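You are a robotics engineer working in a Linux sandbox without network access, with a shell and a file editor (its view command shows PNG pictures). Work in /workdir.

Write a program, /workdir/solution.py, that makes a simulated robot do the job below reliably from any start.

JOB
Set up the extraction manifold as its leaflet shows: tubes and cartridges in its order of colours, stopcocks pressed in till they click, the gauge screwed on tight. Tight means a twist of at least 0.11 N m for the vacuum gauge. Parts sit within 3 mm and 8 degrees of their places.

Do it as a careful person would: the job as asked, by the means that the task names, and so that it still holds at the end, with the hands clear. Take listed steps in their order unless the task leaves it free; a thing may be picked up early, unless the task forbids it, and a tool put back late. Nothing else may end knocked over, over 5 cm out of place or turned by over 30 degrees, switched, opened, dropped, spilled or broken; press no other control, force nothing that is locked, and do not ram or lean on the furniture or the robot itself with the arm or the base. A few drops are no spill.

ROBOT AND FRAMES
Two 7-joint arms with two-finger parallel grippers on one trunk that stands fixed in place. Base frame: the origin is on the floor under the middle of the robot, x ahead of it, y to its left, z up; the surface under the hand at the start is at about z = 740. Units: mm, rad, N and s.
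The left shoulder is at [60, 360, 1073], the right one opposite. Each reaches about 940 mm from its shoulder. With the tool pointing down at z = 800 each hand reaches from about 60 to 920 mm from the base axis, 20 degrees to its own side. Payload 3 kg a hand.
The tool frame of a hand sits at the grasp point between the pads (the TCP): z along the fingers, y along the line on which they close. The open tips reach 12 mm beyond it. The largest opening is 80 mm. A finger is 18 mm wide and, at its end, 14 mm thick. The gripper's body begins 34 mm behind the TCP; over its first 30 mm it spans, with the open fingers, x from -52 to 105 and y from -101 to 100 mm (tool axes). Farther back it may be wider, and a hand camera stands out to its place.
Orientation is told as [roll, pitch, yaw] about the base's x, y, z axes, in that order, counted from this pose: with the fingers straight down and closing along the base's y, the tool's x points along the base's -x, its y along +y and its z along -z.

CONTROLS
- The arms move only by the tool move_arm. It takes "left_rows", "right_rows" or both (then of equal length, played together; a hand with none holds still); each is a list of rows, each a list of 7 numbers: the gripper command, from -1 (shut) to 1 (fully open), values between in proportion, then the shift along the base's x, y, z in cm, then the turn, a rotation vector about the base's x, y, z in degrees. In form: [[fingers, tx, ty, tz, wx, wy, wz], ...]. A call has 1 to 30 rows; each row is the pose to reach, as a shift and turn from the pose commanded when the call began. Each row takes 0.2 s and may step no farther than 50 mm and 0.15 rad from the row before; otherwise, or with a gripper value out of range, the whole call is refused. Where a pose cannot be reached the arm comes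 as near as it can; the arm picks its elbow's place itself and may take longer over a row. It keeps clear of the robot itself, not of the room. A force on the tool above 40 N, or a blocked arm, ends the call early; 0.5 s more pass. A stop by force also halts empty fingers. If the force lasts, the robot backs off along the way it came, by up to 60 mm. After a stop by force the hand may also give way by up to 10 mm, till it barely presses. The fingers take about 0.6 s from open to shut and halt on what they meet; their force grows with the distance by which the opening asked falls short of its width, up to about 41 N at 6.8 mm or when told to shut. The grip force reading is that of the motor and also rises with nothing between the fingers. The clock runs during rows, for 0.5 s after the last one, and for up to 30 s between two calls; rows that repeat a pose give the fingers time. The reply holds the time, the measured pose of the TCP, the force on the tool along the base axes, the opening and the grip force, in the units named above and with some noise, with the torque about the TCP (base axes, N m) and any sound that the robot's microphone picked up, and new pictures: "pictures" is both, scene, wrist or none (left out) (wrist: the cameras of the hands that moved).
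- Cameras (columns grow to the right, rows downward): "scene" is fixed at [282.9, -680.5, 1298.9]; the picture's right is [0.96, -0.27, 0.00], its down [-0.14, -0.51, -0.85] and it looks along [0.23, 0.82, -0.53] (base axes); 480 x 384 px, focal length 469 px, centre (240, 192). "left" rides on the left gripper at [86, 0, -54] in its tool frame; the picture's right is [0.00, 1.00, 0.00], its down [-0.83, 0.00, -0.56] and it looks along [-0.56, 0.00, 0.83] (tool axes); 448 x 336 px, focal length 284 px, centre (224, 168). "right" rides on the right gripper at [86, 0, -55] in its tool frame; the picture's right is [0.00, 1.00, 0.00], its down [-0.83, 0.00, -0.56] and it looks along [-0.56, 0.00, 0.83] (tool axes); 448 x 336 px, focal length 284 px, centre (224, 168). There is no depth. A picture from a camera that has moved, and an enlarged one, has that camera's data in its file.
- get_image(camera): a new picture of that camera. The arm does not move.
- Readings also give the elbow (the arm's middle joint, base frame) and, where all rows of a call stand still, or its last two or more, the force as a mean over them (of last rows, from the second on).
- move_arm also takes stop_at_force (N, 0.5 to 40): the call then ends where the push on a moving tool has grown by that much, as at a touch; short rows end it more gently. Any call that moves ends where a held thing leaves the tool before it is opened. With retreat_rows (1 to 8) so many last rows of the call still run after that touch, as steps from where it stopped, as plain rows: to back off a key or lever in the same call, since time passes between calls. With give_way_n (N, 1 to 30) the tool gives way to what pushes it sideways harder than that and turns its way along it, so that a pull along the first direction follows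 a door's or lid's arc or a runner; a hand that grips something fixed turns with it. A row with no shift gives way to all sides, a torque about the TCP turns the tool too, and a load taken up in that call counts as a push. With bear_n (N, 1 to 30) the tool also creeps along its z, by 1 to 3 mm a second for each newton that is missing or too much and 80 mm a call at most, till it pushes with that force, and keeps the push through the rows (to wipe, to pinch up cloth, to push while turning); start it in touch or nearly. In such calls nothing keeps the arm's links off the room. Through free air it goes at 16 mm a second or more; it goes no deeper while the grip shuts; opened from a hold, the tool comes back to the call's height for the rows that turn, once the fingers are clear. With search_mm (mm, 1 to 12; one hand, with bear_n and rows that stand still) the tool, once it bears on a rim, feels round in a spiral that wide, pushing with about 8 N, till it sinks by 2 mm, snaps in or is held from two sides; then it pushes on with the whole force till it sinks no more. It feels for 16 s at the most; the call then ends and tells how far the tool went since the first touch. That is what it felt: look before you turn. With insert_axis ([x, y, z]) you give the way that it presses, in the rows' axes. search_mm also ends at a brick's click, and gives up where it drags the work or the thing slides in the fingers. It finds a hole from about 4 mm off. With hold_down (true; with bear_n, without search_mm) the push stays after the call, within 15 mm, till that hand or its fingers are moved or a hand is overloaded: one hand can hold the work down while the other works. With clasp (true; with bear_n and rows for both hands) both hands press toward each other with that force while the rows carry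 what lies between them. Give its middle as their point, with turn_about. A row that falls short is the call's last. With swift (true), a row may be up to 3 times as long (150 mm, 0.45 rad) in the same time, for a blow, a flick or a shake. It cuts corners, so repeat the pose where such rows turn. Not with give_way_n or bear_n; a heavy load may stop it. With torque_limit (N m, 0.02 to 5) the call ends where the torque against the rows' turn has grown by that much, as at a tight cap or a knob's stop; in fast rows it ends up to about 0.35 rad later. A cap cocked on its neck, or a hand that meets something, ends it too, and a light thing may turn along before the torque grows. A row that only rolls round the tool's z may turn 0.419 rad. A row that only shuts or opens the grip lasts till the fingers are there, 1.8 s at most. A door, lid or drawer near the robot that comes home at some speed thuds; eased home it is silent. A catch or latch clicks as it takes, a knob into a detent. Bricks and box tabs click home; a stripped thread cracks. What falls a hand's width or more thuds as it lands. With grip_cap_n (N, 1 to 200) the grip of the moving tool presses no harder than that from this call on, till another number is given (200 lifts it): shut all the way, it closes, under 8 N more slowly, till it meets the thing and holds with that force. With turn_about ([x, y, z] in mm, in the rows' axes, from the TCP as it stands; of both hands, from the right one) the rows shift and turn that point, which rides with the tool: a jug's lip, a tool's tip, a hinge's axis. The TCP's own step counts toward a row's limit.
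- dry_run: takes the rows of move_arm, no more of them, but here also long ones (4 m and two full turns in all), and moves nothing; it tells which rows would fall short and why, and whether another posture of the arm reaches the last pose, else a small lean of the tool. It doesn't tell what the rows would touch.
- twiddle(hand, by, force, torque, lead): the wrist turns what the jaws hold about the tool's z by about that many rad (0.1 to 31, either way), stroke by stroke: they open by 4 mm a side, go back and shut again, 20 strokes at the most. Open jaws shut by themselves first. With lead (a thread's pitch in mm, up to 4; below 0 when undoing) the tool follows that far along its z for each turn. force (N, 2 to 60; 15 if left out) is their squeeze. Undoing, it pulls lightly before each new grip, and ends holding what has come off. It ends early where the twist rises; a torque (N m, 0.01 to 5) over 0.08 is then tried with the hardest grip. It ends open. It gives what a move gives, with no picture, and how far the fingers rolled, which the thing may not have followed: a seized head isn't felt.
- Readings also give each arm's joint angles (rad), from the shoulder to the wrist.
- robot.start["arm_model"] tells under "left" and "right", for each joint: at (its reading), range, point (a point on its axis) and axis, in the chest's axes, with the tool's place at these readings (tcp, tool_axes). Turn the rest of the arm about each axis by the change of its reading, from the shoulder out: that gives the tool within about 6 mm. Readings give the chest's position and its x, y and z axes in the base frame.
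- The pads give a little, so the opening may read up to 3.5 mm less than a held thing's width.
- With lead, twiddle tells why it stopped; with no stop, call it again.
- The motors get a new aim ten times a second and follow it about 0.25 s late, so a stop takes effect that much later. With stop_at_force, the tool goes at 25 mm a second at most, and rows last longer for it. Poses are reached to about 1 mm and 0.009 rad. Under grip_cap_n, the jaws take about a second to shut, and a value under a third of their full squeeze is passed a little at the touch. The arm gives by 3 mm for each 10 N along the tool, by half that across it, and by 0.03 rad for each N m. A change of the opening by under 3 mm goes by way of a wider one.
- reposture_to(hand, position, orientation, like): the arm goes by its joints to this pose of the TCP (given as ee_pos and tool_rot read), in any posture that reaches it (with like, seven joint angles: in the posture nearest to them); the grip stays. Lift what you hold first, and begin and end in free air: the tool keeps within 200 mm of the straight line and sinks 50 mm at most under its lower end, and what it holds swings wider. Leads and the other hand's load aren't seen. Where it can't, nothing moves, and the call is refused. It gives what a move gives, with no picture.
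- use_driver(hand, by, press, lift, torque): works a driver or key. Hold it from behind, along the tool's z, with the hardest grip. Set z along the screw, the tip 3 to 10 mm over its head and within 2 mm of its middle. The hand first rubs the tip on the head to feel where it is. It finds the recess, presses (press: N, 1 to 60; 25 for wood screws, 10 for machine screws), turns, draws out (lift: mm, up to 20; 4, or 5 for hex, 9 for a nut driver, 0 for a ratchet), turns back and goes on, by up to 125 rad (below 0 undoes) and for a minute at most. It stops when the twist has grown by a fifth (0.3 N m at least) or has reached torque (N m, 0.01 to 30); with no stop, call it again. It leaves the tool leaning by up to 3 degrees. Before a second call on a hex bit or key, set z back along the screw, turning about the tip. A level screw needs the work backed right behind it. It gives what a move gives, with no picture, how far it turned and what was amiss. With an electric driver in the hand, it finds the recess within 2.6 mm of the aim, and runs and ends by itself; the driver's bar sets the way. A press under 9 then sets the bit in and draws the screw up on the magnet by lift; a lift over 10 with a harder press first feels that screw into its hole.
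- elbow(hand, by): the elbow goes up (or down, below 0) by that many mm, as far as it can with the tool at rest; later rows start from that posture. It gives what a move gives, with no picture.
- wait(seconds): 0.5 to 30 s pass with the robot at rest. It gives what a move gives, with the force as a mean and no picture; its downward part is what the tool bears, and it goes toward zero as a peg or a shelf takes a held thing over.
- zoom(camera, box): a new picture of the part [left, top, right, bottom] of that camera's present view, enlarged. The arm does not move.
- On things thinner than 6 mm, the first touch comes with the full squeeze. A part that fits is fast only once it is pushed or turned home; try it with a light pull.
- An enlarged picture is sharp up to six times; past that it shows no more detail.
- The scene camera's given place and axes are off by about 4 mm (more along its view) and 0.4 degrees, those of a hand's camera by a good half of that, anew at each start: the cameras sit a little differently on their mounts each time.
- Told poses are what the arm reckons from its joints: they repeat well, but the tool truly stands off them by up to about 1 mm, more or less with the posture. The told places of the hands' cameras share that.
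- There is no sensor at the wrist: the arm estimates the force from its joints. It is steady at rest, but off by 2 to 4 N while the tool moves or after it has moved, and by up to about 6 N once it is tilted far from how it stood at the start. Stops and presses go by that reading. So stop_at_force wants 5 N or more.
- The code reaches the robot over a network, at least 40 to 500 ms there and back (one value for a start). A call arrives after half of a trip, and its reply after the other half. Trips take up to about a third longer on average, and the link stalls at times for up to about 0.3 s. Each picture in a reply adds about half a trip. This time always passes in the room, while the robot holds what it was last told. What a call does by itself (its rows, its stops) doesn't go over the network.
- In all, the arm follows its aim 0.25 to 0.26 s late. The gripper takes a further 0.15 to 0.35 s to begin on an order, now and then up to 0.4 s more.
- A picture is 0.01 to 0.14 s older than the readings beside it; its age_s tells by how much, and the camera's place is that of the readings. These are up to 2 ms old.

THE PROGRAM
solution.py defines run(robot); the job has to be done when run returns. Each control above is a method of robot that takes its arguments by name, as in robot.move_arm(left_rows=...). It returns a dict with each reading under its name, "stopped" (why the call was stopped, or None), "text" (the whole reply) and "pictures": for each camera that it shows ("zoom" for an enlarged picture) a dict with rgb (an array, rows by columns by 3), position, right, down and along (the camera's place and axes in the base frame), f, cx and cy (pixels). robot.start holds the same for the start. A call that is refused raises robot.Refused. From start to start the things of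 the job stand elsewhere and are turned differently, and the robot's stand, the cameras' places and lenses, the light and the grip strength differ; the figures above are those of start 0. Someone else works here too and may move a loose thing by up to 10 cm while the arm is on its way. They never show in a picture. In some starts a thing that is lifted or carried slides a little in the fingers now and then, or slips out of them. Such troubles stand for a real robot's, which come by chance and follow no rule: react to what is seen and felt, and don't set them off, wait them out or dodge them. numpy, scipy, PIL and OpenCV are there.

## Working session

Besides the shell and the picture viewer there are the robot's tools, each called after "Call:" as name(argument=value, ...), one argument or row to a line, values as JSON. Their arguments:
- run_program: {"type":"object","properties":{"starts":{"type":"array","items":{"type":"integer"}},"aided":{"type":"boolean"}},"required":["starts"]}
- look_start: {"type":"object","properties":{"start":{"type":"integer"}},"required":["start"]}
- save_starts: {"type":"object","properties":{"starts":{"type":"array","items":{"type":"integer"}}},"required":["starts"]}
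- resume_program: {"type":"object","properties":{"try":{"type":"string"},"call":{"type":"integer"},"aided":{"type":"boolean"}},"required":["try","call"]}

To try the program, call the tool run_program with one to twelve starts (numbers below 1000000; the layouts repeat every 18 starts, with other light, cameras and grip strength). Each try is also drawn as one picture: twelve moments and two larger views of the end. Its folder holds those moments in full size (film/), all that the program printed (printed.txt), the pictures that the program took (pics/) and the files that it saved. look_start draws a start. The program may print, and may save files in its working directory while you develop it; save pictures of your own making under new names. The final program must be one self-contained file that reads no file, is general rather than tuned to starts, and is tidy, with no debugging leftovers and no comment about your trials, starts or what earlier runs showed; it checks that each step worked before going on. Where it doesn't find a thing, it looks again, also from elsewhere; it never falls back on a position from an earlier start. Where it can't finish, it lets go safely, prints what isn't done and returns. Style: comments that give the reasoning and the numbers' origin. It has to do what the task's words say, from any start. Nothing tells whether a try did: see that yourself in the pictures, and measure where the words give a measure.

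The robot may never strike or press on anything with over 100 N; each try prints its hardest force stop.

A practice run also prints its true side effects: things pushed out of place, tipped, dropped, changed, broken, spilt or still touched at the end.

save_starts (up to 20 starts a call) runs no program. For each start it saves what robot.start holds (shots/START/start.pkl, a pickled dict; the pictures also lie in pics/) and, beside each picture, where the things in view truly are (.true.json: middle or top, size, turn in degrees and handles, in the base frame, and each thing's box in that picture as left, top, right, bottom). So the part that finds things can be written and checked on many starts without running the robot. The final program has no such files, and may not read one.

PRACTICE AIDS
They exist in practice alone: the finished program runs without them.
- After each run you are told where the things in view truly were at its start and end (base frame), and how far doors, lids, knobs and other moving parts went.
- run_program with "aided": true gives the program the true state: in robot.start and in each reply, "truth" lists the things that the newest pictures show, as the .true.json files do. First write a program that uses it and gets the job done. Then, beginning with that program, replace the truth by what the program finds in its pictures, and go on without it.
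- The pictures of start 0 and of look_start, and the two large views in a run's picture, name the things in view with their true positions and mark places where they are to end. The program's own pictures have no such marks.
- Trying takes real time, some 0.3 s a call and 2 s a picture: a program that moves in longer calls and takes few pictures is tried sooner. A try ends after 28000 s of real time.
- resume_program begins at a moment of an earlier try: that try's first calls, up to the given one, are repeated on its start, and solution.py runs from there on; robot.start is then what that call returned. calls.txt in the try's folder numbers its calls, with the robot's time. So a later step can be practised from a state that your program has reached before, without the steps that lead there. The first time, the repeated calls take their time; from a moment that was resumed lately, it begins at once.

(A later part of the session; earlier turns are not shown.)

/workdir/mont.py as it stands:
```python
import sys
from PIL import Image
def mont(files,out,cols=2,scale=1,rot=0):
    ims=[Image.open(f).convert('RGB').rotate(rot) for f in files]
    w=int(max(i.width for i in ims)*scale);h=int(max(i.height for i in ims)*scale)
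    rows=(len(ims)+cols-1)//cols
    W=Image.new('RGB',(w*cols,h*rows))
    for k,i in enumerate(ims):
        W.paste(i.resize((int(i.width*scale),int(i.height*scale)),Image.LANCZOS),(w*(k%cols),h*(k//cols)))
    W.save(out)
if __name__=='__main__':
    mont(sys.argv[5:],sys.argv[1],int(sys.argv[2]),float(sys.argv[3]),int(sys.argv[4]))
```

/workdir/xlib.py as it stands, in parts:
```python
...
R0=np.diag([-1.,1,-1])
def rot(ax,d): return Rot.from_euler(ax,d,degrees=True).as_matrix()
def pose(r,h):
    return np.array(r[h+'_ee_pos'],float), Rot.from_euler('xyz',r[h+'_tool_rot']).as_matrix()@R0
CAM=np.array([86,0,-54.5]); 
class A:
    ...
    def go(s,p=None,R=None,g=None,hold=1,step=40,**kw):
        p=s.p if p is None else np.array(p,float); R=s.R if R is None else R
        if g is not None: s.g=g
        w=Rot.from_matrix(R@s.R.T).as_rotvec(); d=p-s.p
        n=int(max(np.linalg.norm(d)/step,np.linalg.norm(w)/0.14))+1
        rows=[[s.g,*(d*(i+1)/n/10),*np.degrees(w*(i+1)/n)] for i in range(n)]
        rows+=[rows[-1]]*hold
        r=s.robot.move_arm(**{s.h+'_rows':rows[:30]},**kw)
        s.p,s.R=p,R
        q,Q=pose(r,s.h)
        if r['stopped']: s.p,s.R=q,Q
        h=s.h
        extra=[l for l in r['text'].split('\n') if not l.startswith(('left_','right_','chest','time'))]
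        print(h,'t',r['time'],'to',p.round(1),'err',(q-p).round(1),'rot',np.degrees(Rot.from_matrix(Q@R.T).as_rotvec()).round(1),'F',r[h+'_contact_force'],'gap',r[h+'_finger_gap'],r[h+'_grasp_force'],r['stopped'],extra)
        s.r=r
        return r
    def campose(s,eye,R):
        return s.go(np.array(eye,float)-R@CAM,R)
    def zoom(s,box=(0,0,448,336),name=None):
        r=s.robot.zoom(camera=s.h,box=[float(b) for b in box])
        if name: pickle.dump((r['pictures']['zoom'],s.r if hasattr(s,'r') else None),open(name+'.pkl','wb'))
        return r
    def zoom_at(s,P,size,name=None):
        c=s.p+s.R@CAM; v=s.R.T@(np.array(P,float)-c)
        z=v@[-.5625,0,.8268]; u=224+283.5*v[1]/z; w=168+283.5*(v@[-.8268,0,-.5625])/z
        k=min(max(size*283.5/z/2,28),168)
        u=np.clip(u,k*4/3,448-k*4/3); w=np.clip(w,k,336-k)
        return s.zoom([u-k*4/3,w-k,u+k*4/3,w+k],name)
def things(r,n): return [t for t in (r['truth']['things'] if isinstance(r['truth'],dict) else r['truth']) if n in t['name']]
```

View /workdir/tmp/a.png

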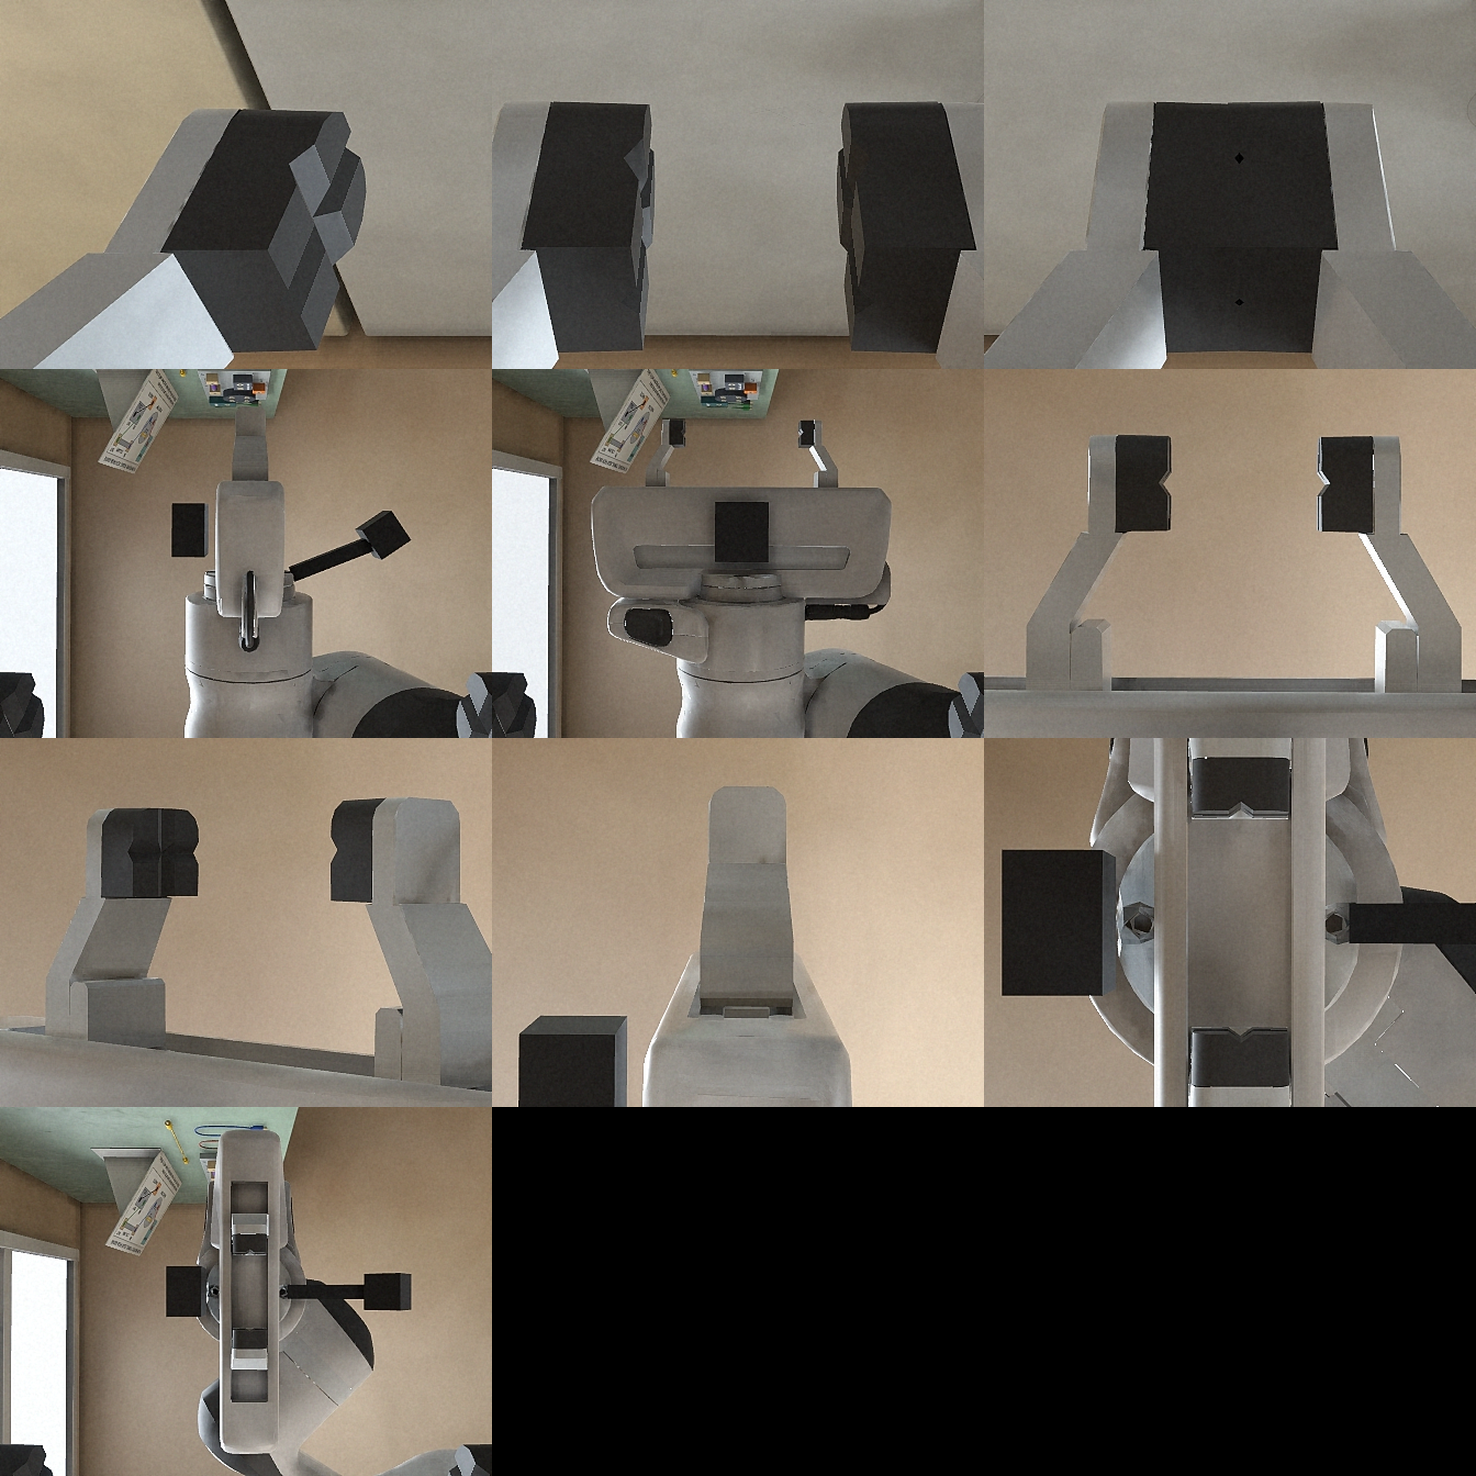

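```bash
cd /workdir; cat > meas.py <<'EOF'
import numpy as np, cv2, pickle
from xlib import *
def proj(pic,P):
    d=np.asarray(P,float)-pic['position']; z=d@pic['along']
    return np.stack([pic['cx']+pic['f']*(d@pic['right'])/z, pic['cy']+pic['f']*(d@pic['down'])/z],-1)
def rect(pic,o,a,b,ra,rb,s,grid=10):
    """picture on the plane o + u a + v b, u to the right, v up"""
    u=np.arange(ra[0],ra[1],1/s)+.5/s; v=np.arange(rb[1],rb[0],-1/s)-.5/s
    U,V=np.meshgrid(u,v)
    P=np.asarray(o,float)+U[...,None]*np.asarray(a)+V[...,None]*np.asarray(b)
    q=proj(pic,P).astype(np.float32)-0.5
    im=cv2.remap(pic['rgb'],q[...,0],q[...,1],cv2.INTER_CUBIC)
    if grid:
        ov=im.copy()
        for g in range(int(np.ceil(ra[0]/grid))*grid,int(ra[1]),grid):
            x=int(round((g-ra[0])*s)); cv2.line(ov,(x,0),(x,im.shape[0]),(0,255,255) if g else (255,0,0),1)
        for g in range(int(np.ceil(rb[0]/grid))*grid,int(rb[1]),grid):
            y=int(round((rb[1]-g)*s)); cv2.line(ov,(0,y),(im.shape[1],y),(0,255,255) if g else (255,0,0),1)
        im=cv2.addWeighted(im,.7,ov,.3,0)
        k=1 if grid*s>28 else 2
        for g in range(int(np.ceil(ra[0]/grid/k))*grid*k,int(ra[1]),grid*k):
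            cv2.putText(im,str(g),(int((g-ra[0])*s)-8,10),0,.33,(255,255,0),1)
        for g in range(int(np.ceil(rb[0]/grid/k))*grid*k,int(rb[1]),grid*k):
            cv2.putText(im,str(g),(0,int((rb[1]-g)*s)+4),0,.33,(255,255,0),1)
    return im
def sheet(ims,out,cols=2):
    w=max(i.shape[1] for i in ims); rows=[ims[k:k+cols] for k in range(0,len(ims),cols)]
    W=max(sum(i.shape[1]+4 for i in r) for r in rows); H=sum(max(i.shape[0] for i in r)+4 for r in rows)
    S=np.zeros((H,W,3),np.uint8); y=0
    for r in rows:
        x=0
        for i in r:
            if i.ndim==2: i=np.dstack([i]*3)
            S[y:y+i.shape[0],x:x+i.shape[1]]=i; x+=i.shape[1]+4
        y+=max(i.shape[0] for i in r)+4
    cv2.imwrite(out,S[...,::-1])
def ld(run,n): return pickle.load(open(f'/workdir/runs/{run}/{n}.pkl','rb'))
EOF
python3 -c "
from meas import *
r='005_start6'
ims=[]
def t(n,p,R,a,b,ra,rb,s,off=(0,0,0),g=10):
    pic,_=ld(r,n); ims.append(rect(pic,np.array(p)+R@off,R[:,a],R[:,b],ra,rb,s,g))
t('h_side',[450,200,1080],R0,0,2,(-80,120),(-180,20),3.2)
t('h_back',[450,200,1080],rot('z',-90)@R0,1,2,(-115,115),(-180,20),3.2)
t('f_back',[450,130,1130],rot('z',-90)@R0,1,2,(-45,45),(-45,15),8,(-9,0,0),5)
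t('h_tip',[450,100,1130],rot('x',-90)@R0,1,0,(-115,115),(-60,110),3,(0,0,-40))
sheet(ims,'tmp/a.png')
"
```

```text
(no output)
```

View /workdir/tmp/a.png

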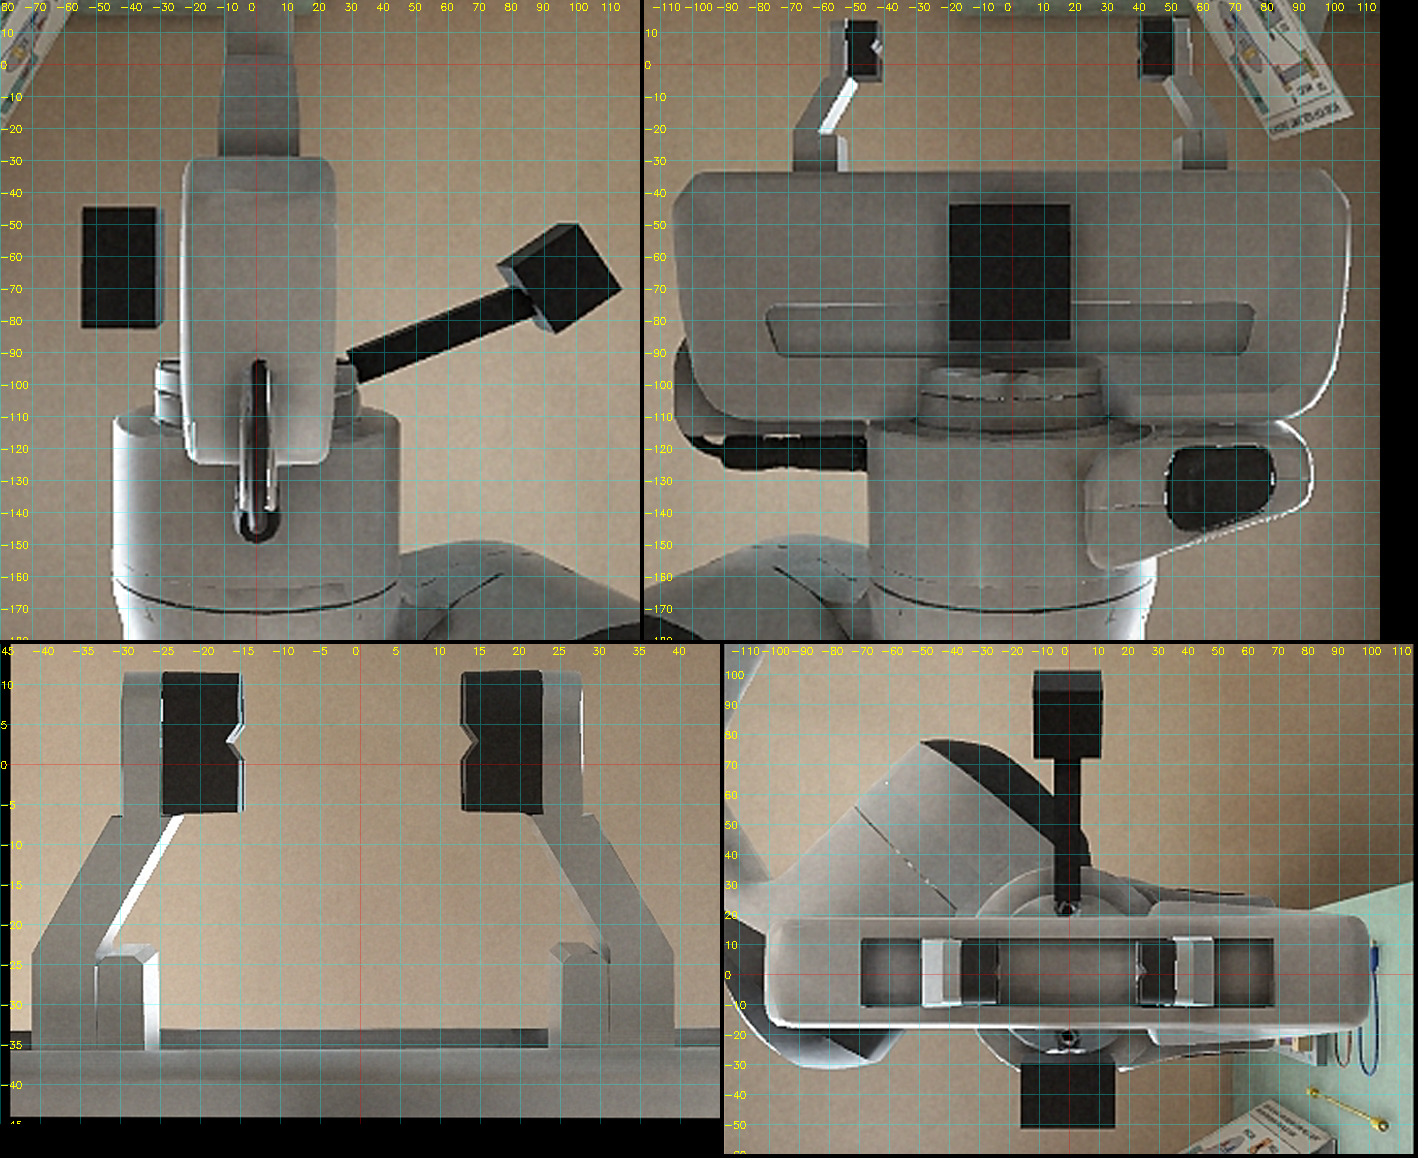

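```bash
cd /workdir; cat > x2.py <<'EOF'
def run(robot):
    L=A(robot,'left');R=A(robot,'right')
    T=rot('y',34.2)@R0
    R.go([500,-330,1120],R0)
    L.campose([635,338,1060],T); L.zoom_at([635,338,760],170,'lid_top')
    L.campose([510,338,1090],T); L.zoom_at([510,338,800],170,'car_top')
    L.campose([440,260,960],T); L.zoom_at([440,260,770],60,'gau_top'); L.zoom_at([477,204,755],80,'cart_top')
    L.campose([600,79,1150],T); L.zoom_at([600,79,850],220,'tank_top'); L.zoom(name='tank_all')
    S=rot('y',-30)@R0
    L.go([450,250,1100],R0)
    L.campose([290,338,900],S); L.zoom_at([510,338,800],150,'car_side'); L.zoom_at([440,260,760],55,'gau_side');L.zoom_at([635,338,760],120,'lid_far')
    L.campose([300,79,920],S); L.zoom_at([600,79,810],220,'tank_side'); L.zoom(name='tank_side_all')
    L.go([450,330,1100],R0)
    S2=rot('z',-90)@S
    L.go([600,450,1100],rot('z',-90)@R0)
    L.campose([570,650,880],S2); L.zoom_at([510,338,800],130,'car_end'); L.zoom_at([635,338,770],90,'lid_end'); L.zoom(name='end_all')
    L.go([600,450,1100],rot('z',-90)@R0)
    L.go([450,380,1100],R0)
    R.campose([600,-48,1000],T); R.zoom_at([600,-35,800],70,'valve_top')
    R.campose([570,-153,1050],T); R.zoom_at([570,-153,760],230,'racks_top'); R.zoom(name='racks_all')
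    R.campose([606,-102,930],T); R.zoom_at([606,-102,752],45,'sc_top')
    R.campose([330,-100,900],S); R.zoom_at([600,-35,800],70,'valve_side'); R.zoom_at([570,-153,790],170,'racks_side')
    R.go([500,-330,1100],rot('z',90)@R0)
    R.campose([600,-480,880],rot('z',90)@S); R.zoom_at([570,-230,770],180,'racks_end'); R.zoom(name='rend_all'); R.zoom_at([600,-35,800],70,'valve_end')
EOF
cat xlib.py x2.py > solution.py
```

```text
(no output)
```

Call:
run_program(
  starts=[6],
  aided=true,
)

```text
start 6: the program ran to its end; ended at 51 s after 42 calls; force stops 0; side effects: none; picture: runs/006_start6/film.png
truly, at the start (base frame, mm): tube carrier middle [510.0, 338.0, 802.0], turned -90.0 degrees; manifold lid middle [635.0, 338.0, 767.0], turned -90.0 degrees; collection tube middle [660.0, -174.0, 796.0], turned -90.0 degrees; extraction cartridge middle [454.0, -51.0, 755.0], turned 1.0 degrees; collection tube middle [660.0, -90.0, 796.0], turned -90.0 degrees; extraction cartridge middle [509.0, -157.0, 755.0], turned 21.0 degrees; collection tube middle [660.0, -216.0, 796.0], turned -90.0 degrees; extraction cartridge middle [477.0, 204.0, 755.0], turned -143.0 degrees; collection tube middle [660.0, -132.0, 796.0], turned -90.0 degrees; extraction cartridge middle [450.0, 111.0, 755.0], turned 29.0 degrees; stopcock middle [557.0, -268.0, 746.0], turned 81.0 degrees; stopcock middle [606.0, -102.0, 752.0], turned 9.0 degrees; stopcock middle [681.0, 57.0, 752.0], turned 91.0 degrees; stopcock middle [695.0, -196.0, 752.0], turned 172.0 degrees; vacuum gauge middle [440.0, 260.0, 762.0], turned -9.0 degrees; manifold tank middle [600.0, 79.0, 812.0], turned -90.0 degrees
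truly, at the end (base frame, mm): tube carrier middle [510.0, 338.0, 802.0], turned -90.0 degrees; manifold lid middle [635.0, 338.0, 767.0], turned -90.0 degrees; collection tube middle [660.0, -174.0, 796.0], turned -90.0 degrees; extraction cartridge middle [454.0, -51.0, 755.0], turned 1.0 degrees; collection tube middle [660.0, -90.0, 796.0], turned -90.0 degrees; extraction cartridge middle [509.0, -157.0, 755.0], turned 21.0 degrees; collection tube middle [660.0, -216.0, 796.0], turned -90.0 degrees; extraction cartridge middle [477.0, 204.0, 755.0], turned -143.0 degrees; collection tube middle [660.0, -132.0, 796.0], turned -90.0 degrees; extraction cartridge middle [450.0, 111.0, 755.0], turned 29.0 degrees; stopcock middle [557.0, -268.0, 746.0], turned 81.0 degrees; stopcock middle [606.0, -102.0, 752.0], turned 9.0 degrees; stopcock middle [681.0, 57.0, 752.0], turned 91.0 degrees; stopcock middle [695.0, -196.0, 752.0], turned 172.0 degrees; vacuum gauge middle [440.0, 260.0, 762.0], turned -9.0 degrees; manifold tank middle [600.0, 79.0, 812.0], turned -90.0 degrees
0.6] rot [0.  0.2 0. ] F [0.6, 0.2, -1.6] gap 80.1 0.1 None ["left joints allow a turn about the tool's z of: [4.887, -2.793]"]
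left t 16.4 to [391.7 338.  895.8] err [-0.4  0.   0.3] rot [ 0.  -0.1  0.1] F [1.2, 0.8, 0.1] gap 80.1 0.0 None ["left joints allow a turn about the tool's z of: [6.283, -0.175]"]
left t 19.9 to [401.7  79.  915.8] err [-0.2  0.5 -0.5] rot [ 0.2 -0.2  0.1] F [0.7, 0.4, 0.0] gap 80.1 0.1 None ["left joints allow a turn about the tool's z of: [5.411, -0.175]"]
left t 23.6 to [ 450.  330. 1100.] err [ 0.5 -0.3 -0.1] rot [-0.1 -0.1  0.2] F [-0.2, -0.4, -0.3] gap 80.1 0.1 None ["left joints allow a turn about the tool's z of: [4.712, -1.92]"]
left t 26.8 to [ 600.  450. 1100.] err [ 0.3  0.  -0.1] rot [-0.  -0.1 -0. ] F [0.0, 0.1, -1.7] gap 80.1 0.1 None ["left joints allow a turn about the tool's z of: [2.618, -3.665]"]
left t 29.0 to [570.  548.3 875.8] err [-0.3 -0.1  0.1] rot [-0.1 -0.   0.2] F [-0.3, -0.2, -0.3] gap 80.1 0.1 None ["left joints allow a turn about the tool's z of: [2.269, -4.363]"]
left t 31.9 to [ 600.  450. 1100.] err [-0.5 -0.7 -0.1] rot [-0.2 -0.1 -0. ] F [0.3, 0.6, 1.1] gap 80.1 0.0 None ["left joints allow a turn about the tool's z of: [2.618, -3.665]"]
left t 35.1 to [ 450.  380. 1100.] err [ 0.  -0.6 -0.4] rot [-0.1  0.1  0. ] F [-0.3, 0.3, 0.6] gap 80.1 0.1 None ["left joints allow a turn about the tool's z of: [4.538, -1.92]"]
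right t 37.9 to [640.5 -48.  906.6] err [-0.2 -0.2 -0.3] rot [0.  0.1 0. ] F [0.5, 2.5, 0.1] gap 80.1 0.1 None ["right joints allow a turn about the tool's z of: [1.745, -4.363]"]
right t 39.7 to [ 610.5 -153.   956.6] err [ 0.  -0.6  0.2] rot [ 0.  0. -0.] F [1.2, 2.7, 2.6] gap 80.1 0.1 None ["right joints allow a turn about the tool's z of: [1.92, -4.538]"]
right t 41.7 to [ 646.5 -102.   836.6] err [-0.6 -0.2 -0.6] rot [0.  0.1 0. ] F [-0.5, 1.5, 3.8] gap 80.1 0.1 None ["right joints allow a turn about the tool's z of: [1.92, -4.363]"]
right t 44.6 to [ 431.7 -100.   895.8] err [-0.7 -0.1 -0.3] rot [-0.1  0.1 -0.2] F [1.3, 1.1, -0.3] gap 80.1 0.0 None ["right joints allow a turn about the tool's z of: [0.175, -5.411]"]
right t 48.2 to [ 500. -330. 1100.] err [ 0.2 -0.2 -0.1] rot [-0.   0.1  0.1] F [0.2, 1.6, 0.7] gap 80.1 0.1 None ["right joints allow a turn about the tool's z of: [3.491, -2.967]"]
right t 50.4 to [ 600.  -378.3  875.8] err [ 0.  -0.  -0.2] rot [0.  0.2 0.2] F [-1.1, 2.0, 2.0] gap 80.1 0.0 None ["right joints allow a turn about the tool's z of: [4.189, -2.618]"]
```

```bash
cd /workdir; python3 -c "
from meas import *
r='006_start6'
ims=[]
X=np.array([1.,0,0]);Y=np.array([0,1.,0]);Z=np.array([0,0,1.])
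def t(n,o,a,b,ra,rb,s,g=10):
    pic,_=ld(r,n); ims.append(rect(pic,o,a,b,ra,rb,s,g))
t('lid_top',[635,338,762],-Y,X,(-110,110),(-55,55),3.2)
t('car_top',[510,338,818],-Y,X,(-110,110),(-55,55),3.2)
t('tank_top',[600,79,879],-Y,X,(-110,110),(-60,60),3.2)
t('car_side',[486,338,746],-Y,Z,(-110,110),(-15,125),3.2)
t('tank_side',[556,79,746],-Y,Z,(-110,130),(-15,170),2.9)
t('car_end',[510,426,746],X,Z,(-60,60),(-15,130),3.2)
sheet(ims,'tmp/a.png')
sheet([ld(r,n)[0]['rgb'] for n in 'gau_top gau_side cart_top sc_top valve_top valve_side valve_end lid_end lid_far racks_end rend_all end_all'.split()],'tmp/b.png',3)
"
```

```text
(no output)
```

View /workdir/tmp/a.png

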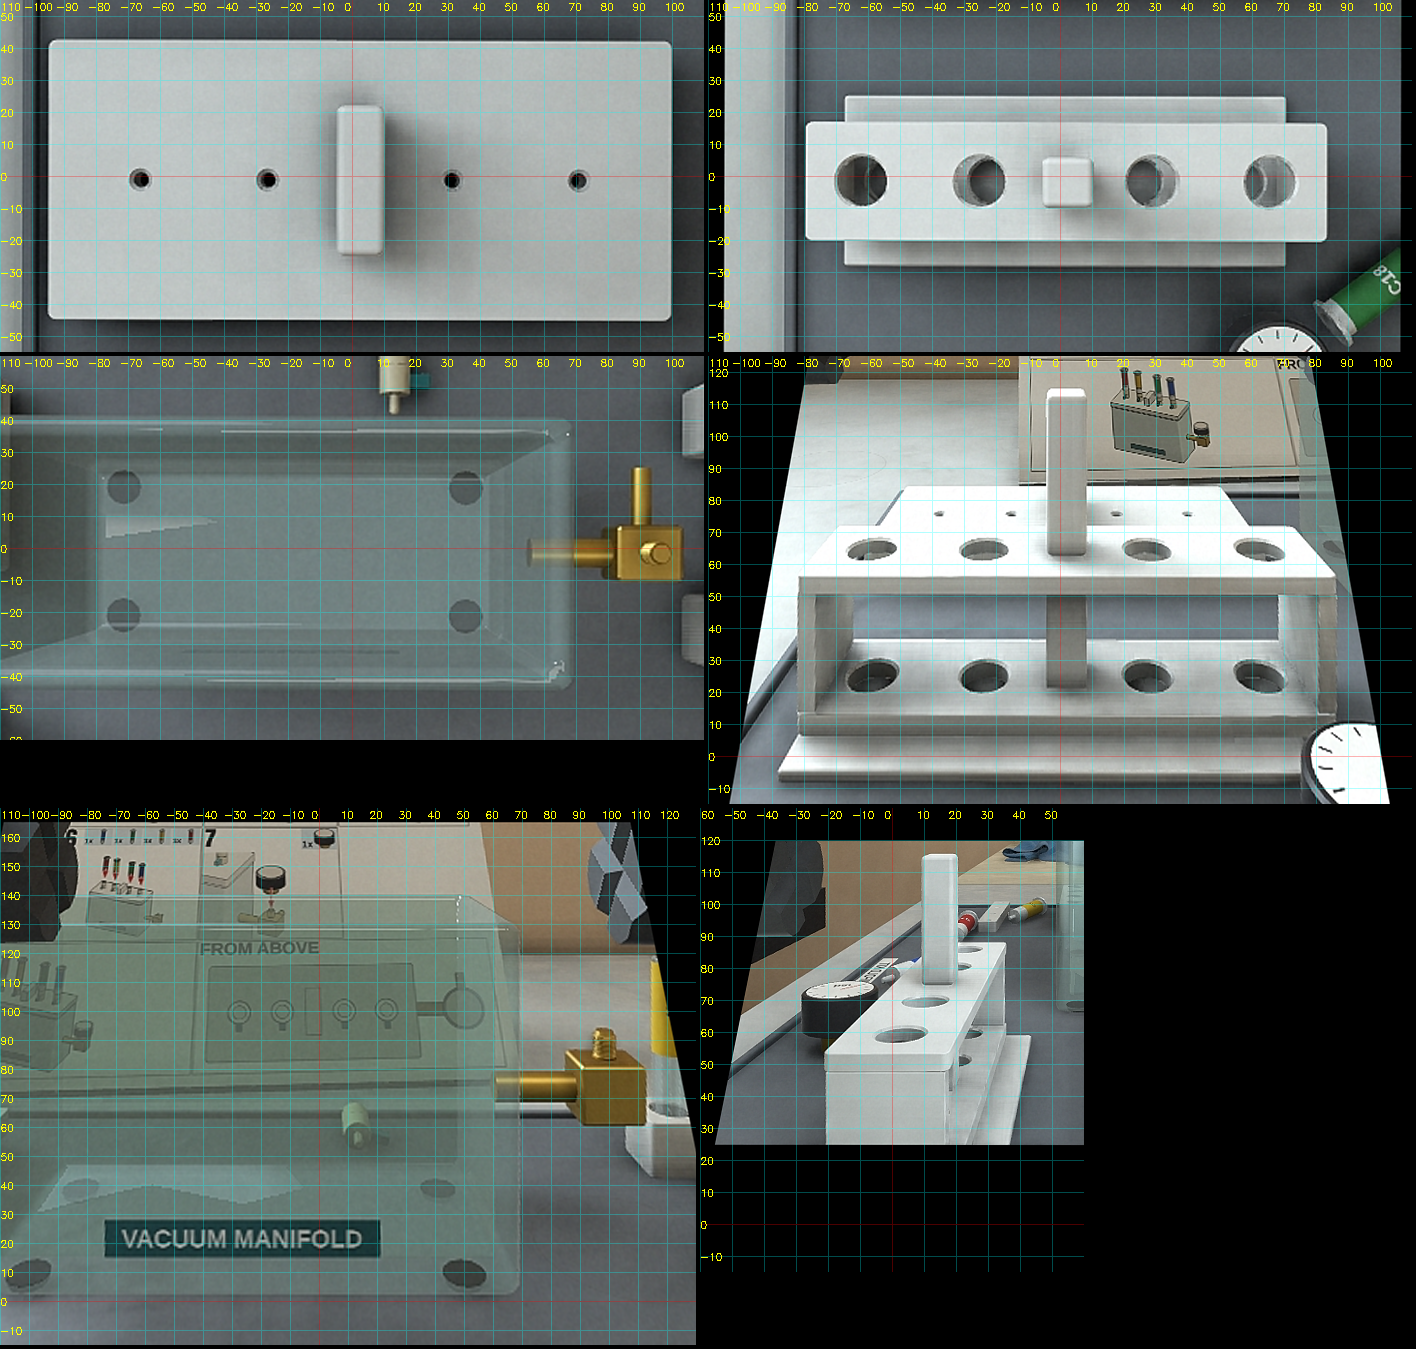

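View /workdir/tmp/b.png

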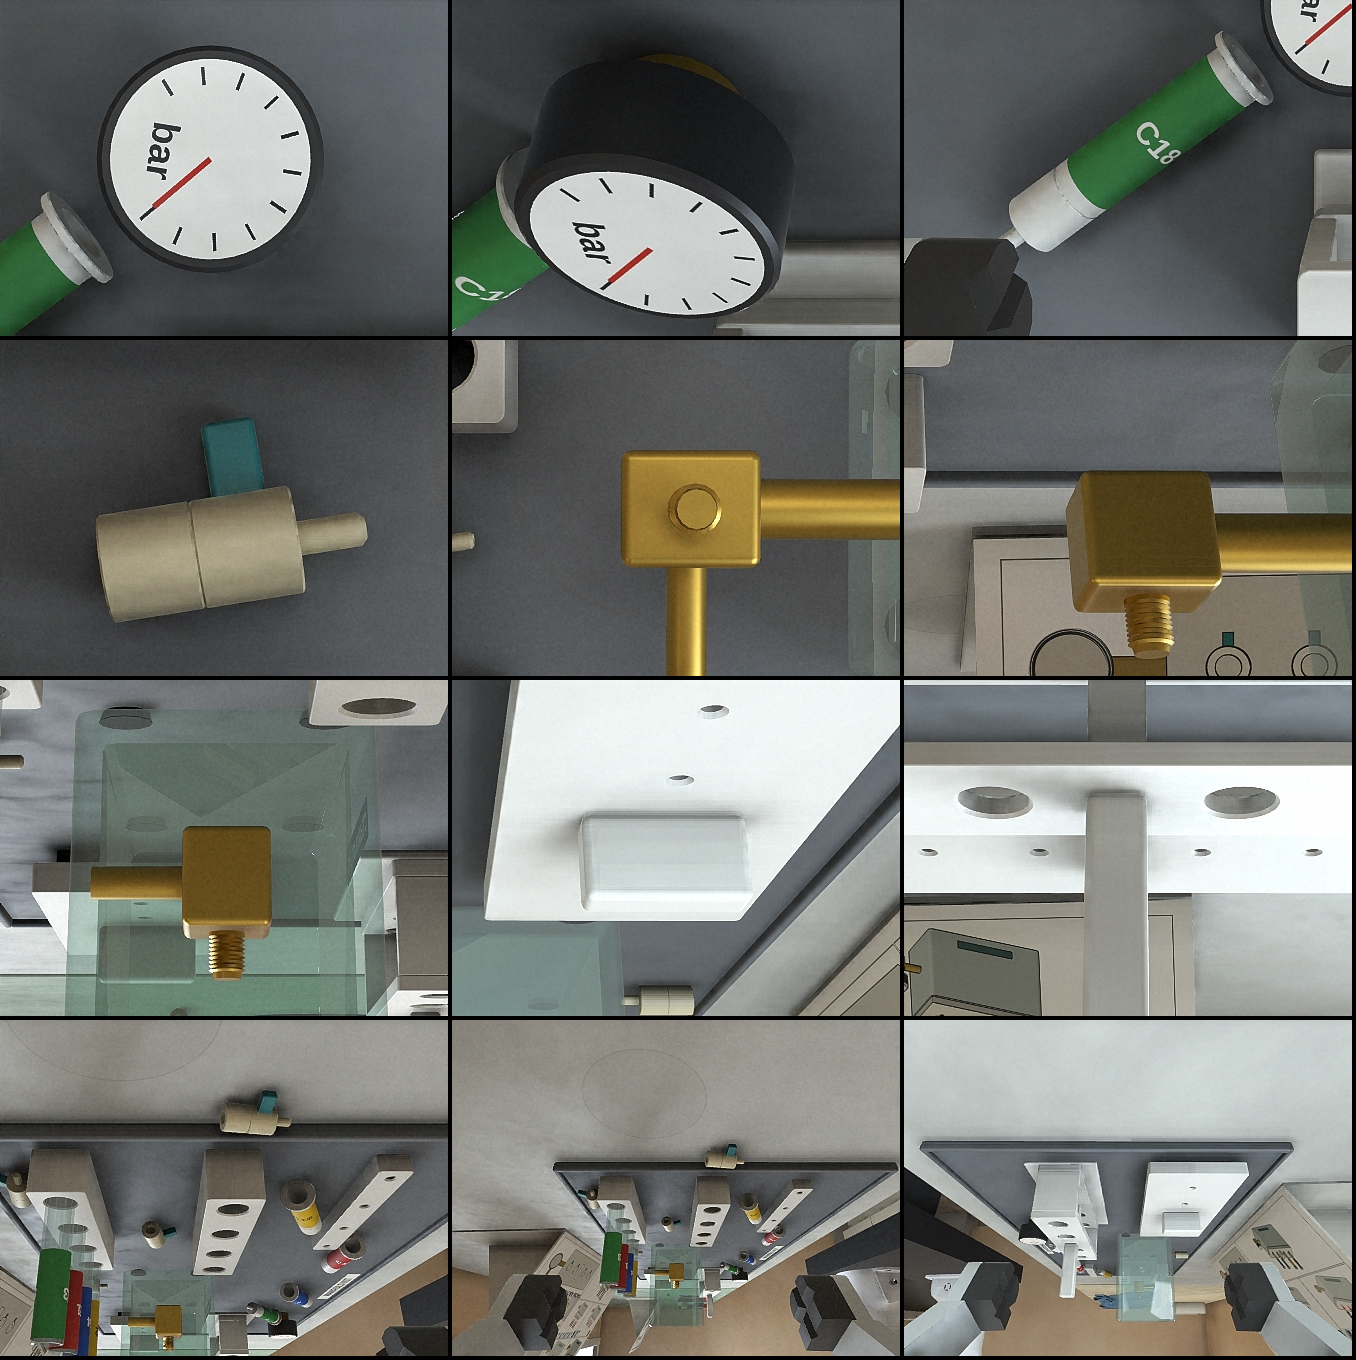

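```bash
cd /workdir
python3 -c "
from meas import *
ims=[]
for i in range(18):
    s=pickle.load(open(f'shots/{i}/start.pkl','rb'))
    for h in ['left','right']:
        p,R=pose(s,h); c=s['pictures'][h]
        C=R.T@np.array([c['right'],c['down'],c['along']]).T
        N=np.array([[0,1,0],[-.8268,0,-.5625],[-.5625,0,.8268]]).T
        if i<7: print(i,h,(R.T@(c['position']-p)).round(1),np.degrees(Rot.from_matrix(C@N.T).as_rotvec()).round(2), s[h+'_finger_gap'])
    if i<12: ims.append(cv2.resize(np.hstack([c['rgb'][225:336,40:130],c['rgb'][225:336,318:408]]),None,fx=2,fy=2,interpolation=cv2.INTER_CUBIC))
sheet(ims,'tmp/a.png',4)
"
```

```text
0 left [ 85.7  -0.4 -53.7] [ 0.11  0.   -0.05] 79.9
0 right [ 86.3   0.4 -54.6] [ 0.13  0.01 -0.1 ] 79.9
1 left [ 85.9   0.5 -53.4] [ 0.05 -0.02  0.06] 80.2
1 right [ 85.2   0.4 -54.7] [ 0.08 -0.03  0.01] 80.2
2 left [ 85.5   0.3 -53.6] [-0.08 -0.01 -0.05] 79.9
2 right [ 85.   -0.2 -54.8] [-0.05  0.08 -0.03] 79.9
3 left [ 85.5  -0.  -53.9] [-0.05  0.04 -0.01] 79.9
3 right [ 86.4   0.  -54.9] [-0.05  0.03 -0.07] 79.9
4 left [ 86.    0.2 -53.8] [-0.05  0.05  0.02] 79.9
4 right [ 85.1   0.6 -54.5] [-0.02 -0.    0.02] 79.9
5 left [ 85.4  -0.4 -53.8] [ 0.02  0.01 -0.1 ] 80.0
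5 right [ 87.1  -0.5 -54.3] [ 0.01 -0.01 -0.06] 80.0
6 left [ 85.9   0.2 -53.5] [0.09 0.   0.05] 80.1
6 right [ 84.7   0.2 -54.6] [0.1 0.  0.1] 80.1
```

View /workdir/tmp/a.png

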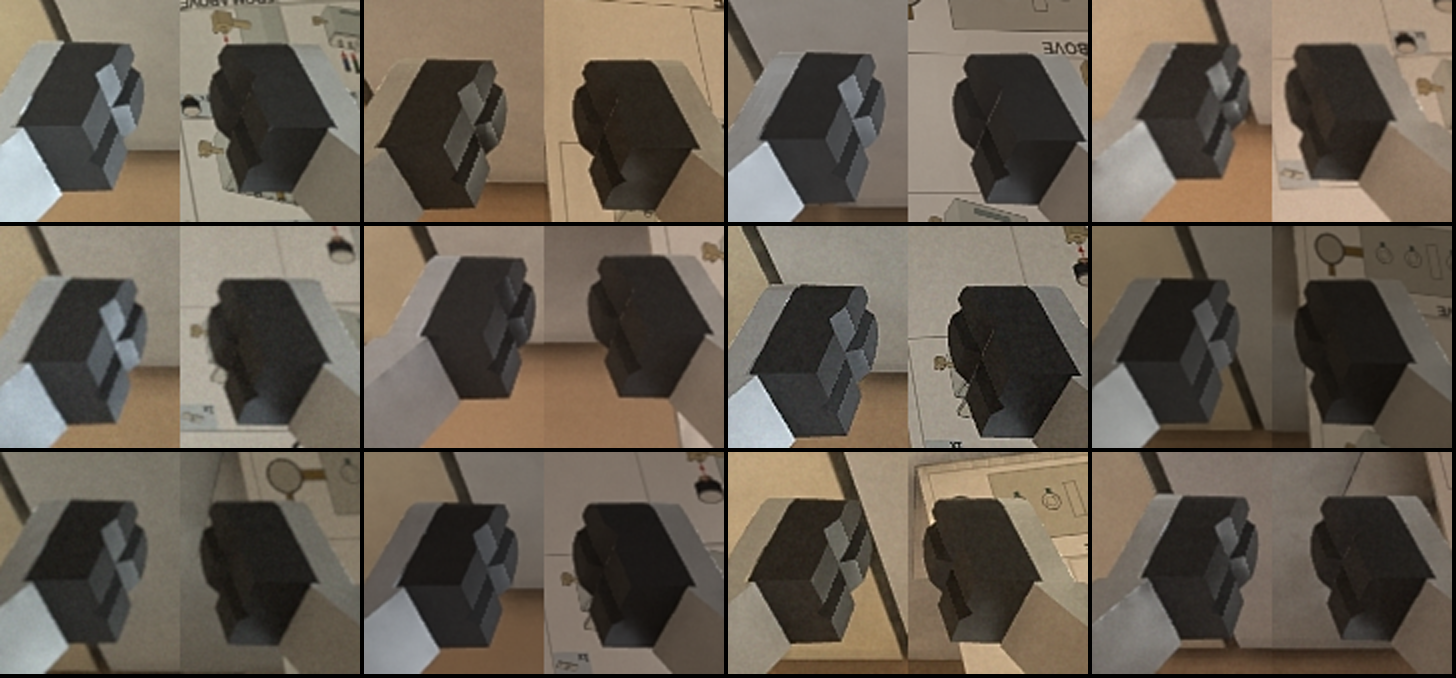

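```bash
cd /workdir; python3 -c "
from meas import *
import glob
N=np.array([[0,1,0],[-.8268,0,-.5625],[-.5625,0,.8268]]).T
for f in sorted(glob.glob('runs/006_start6/*.pkl')+glob.glob('runs/005_start6/*.pkl')):
    c,s=pickle.load(open(f,'rb'))
    h=min(['left','right'],key=lambda h:np.linalg.norm(np.array(s[h+'_ee_pos'])-c['position']))
    p,R=pose(s,h)
    C=R.T@np.array([c['right'],c['down'],c['along']]).T
    print(f[16:],h,(R.T@(c['position']-p)).round(1),np.degrees(Rot.from_matrix(C@N.T).as_rotvec()).round(2),s[h+'_tool_rot'])
print(s.keys())
"
```

```text
f_0.pkl right [ 84.9  -0.1 -55. ] [0.09 0.04 0.12] [0.0, 0.002, 0.0]
f_20.pkl right [ 84.9  -0.1 -55. ] [0.09 0.04 0.12] [0.0, 0.002, 0.0]
f_45.pkl right [ 85.1  -0.6 -54.8] [0.01 0.25 0.08] [-0.004, -0.976, 1.571]
f_back.pkl right [ 85.2  -0.6 -54.9] [0.01 0.25 0.08] [-0.004, -0.976, 1.571]
f_open.pkl right [ 85.   -0.2 -54.9] [0.09 0.04 0.07] [0.0, 0.002, -0.001]
f_side.pkl right [ 85.1  -0.6 -54.8] [0.01 0.25 0.08] [-0.004, -0.976, 1.571]
f_tip.pkl right [ 85.2  -0.6 -54.8] [0.01 0.26 0.08] [-0.004, -0.976, 1.571]
h_back.pkl right [ 85.1  -0.6 -54.8] [0.01 0.25 0.09] [-0.004, -0.976, 1.571]
h_side.pkl right [ 85.4  -0.5 -55. ] [0.03 0.26 0.09] [-0.004, -0.976, 1.571]
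h_tip.pkl right [ 85.2  -0.6 -54.8] [0.01 0.25 0.08] [-0.004, -0.976, 1.571]
car_end.pkl left [ 86.4   0.1 -53.7] [-0.01 -0.1   0.04] [0.0, -0.525, -1.568]
car_side.pkl left [ 86.1   0.3 -53.5] [ 0.06 -0.13  0.08] [0.0, -0.525, 0.002]
car_top.pkl left [ 85.2   0.4 -53.8] [0.09 0.06 0.06] [-0.002, 0.597, -0.004]
cart_top.pkl left [ 85.2   0.5 -53.8] [0.11 0.02 0.05] [-0.002, 0.598, -0.004]
end_all.pkl left [ 86.3   0.2 -53.8] [ 0.   -0.05  0.04] [0.0, -0.525, -1.568]
gau_side.pkl left [ 86.1   0.3 -53.5] [ 0.03 -0.08  0.1 ] [0.0, -0.525, 0.002]
gau_top.pkl left [ 85.2   0.4 -53.9] [0.08 0.03 0.07] [-0.002, 0.598, -0.004]
lid_end.pkl left [ 86.3   0.2 -53.8] [-0.   -0.07  0.04] [0.0, -0.525, -1.568]
lid_far.pkl left [ 86.    0.3 -53.5] [ 0.02 -0.07  0.11] [0.0, -0.525, 0.002]
lid_top.pkl left [ 85.4  -0.1 -54. ] [ 0.03 -0.06  0.05] [-0.003, 0.6, -0.004]
racks_all.pkl right [ 84.9   0.3 -55.1] [ 0.08 -0.01  0.1 ] [0.001, 0.597, 0.0]
racks_end.pkl right [ 85.5  -0.7 -54.9] [0.01 0.18 0.08] [0.005, -0.524, 1.571]
racks_side.pkl right [ 84.3   0.1 -54.4] [0.21 0.05 0.05] [-0.002, -0.522, -0.002]
racks_top.pkl right [ 84.8   0.2 -55. ] [ 0.06 -0.01  0.1 ] [0.001, 0.597, 0.0]
rend_all.pkl right [ 85.6  -0.6 -54.9] [0.03 0.19 0.09] [0.005, -0.524, 1.571]
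sc_top.pkl right [ 85.4   0.2 -55.6] [ 0.02 -0.08  0.09] [0.0, 0.598, 0.0]
tank_all.pkl left [ 85.3   0.6 -53.8] [0.07 0.08 0.09] [-0.002, 0.597, -0.004]
tank_side.pkl left [ 86.2   0.4 -54. ] [0.22 0.07 0.01] [0.004, -0.527, 0.0]
tank_side_all.pkl left [ 86.2   0.4 -54. ] [0.21 0.06 0.01] [0.004, -0.527, 0.0]
tank_top.pkl left [ 85.5   0.5 -54. ] [0.07 0.04 0.1 ] [-0.002, 0.597, -0.004]
valve_end.pkl right [ 85.6  -0.6 -54.9] [0.04 0.19 0.09] [0.005, -0.524, 1.571]
valve_side.pkl right [ 84.5   0.1 -54.5] [0.19 0.05 0.05] [-0.002, -0.522, -0.002]
valve_top.pkl right [ 85.4  -0.2 -55.4] [ 0.03 -0.07  0.11] [0.0, 0.598, 0.0]
dict_keys(['stopped', 'text', 'time', 'left_ee_pos', 'left_tool_rot', 'left_contact_force', 'left_moment', 'left_finger_gap', 'left_grasp_force', 'left_joint angles', 'left_elbow', 'right_ee_pos', 'right_tool_rot', 'right_contact_force', 'right_moment', 'right_finger_gap', 'right_grasp_force', 'right_joint angles', 'right_elbow', "right joints allow a turn about the tool's z of", 'chest position', 'chest axes', 'truth', 'pictures'])
```

```bash
cd /workdir; cat > x3.py <<'EOF'
def run(robot):
    L=A(robot,'left');R=A(robot,'right')
    g=np.array(things(robot.start,'gauge')[0]['centre'])+[0,0,16]
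    for a,o,sg in ((R,L,1),(L,R,-1)):
        o.go([450,sg*420,1120],R0); 
        a.go([450,-sg*330,1000],R0)
        for k,gr in enumerate((1,0,-1)):
            a.go(g=gr,hold=4)
            if gr==1: a.zoom([20,224,169.3,336],f'{a.h}_fa'); a.zoom([278.7,224,428,336],f'{a.h}_fb')
            else: a.zoom([112,168,336,336],f'{a.h}_f{k}')
        a.go(g=1)
        a.go([g[0],g[1],1050],R0)
        k=0
        for yaw in (-45,0,45,90,135,180):
            for tilt,dz,dist in ((0,0,170),(30,0,200),(-20,0,230)):
                if yaw in(135,180) and tilt<0: continue
                Rr=rot('z',sg*yaw)@rot('y',tilt)@R0
                p=g-Rr@(CAM+(dist+70)*np.array([-.45,0.1*np.sin(k),.89]))
                p[2]=max(p[2],930)
                a.go(p,Rr); a.zoom_at(g,60,f'{a.h}_g{k:02d}'); k+=1
        a.go([g[0],g[1],1050],rot('z',sg*90)@R0)
        a.go([g[0],g[1],1050],R0)
    S=rot('y',-30)@R0
    L.campose([480,100,1100],S); L.zoom(name='leaf_front')
    L.campose([480,-20,1050],S); L.zoom(name='leaf_front2')
    L.go([600,400,1100],rot('z',-90)@R0)
    L.campose([760,640,950],rot('z',-90)@rot('y',-40)@R0); L.zoom(name='leaf_left'); L.zoom_at([700,250,760],200,'leaf_left2')
    R.go([600,-400,1100],rot('z',90)@R0)
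    R.campose([760,-480,950],rot('z',90)@rot('y',-40)@R0); R.zoom(name='leaf_right'); R.zoom_at([700,-50,760],200,'leaf_right2')
EOF
cat xlib.py x3.py | sed 's/^        print(h,/        if r["stopped"] or np.linalg.norm(q-p)>2: print(h,/' > solution.py
```

```text
(no output)
```

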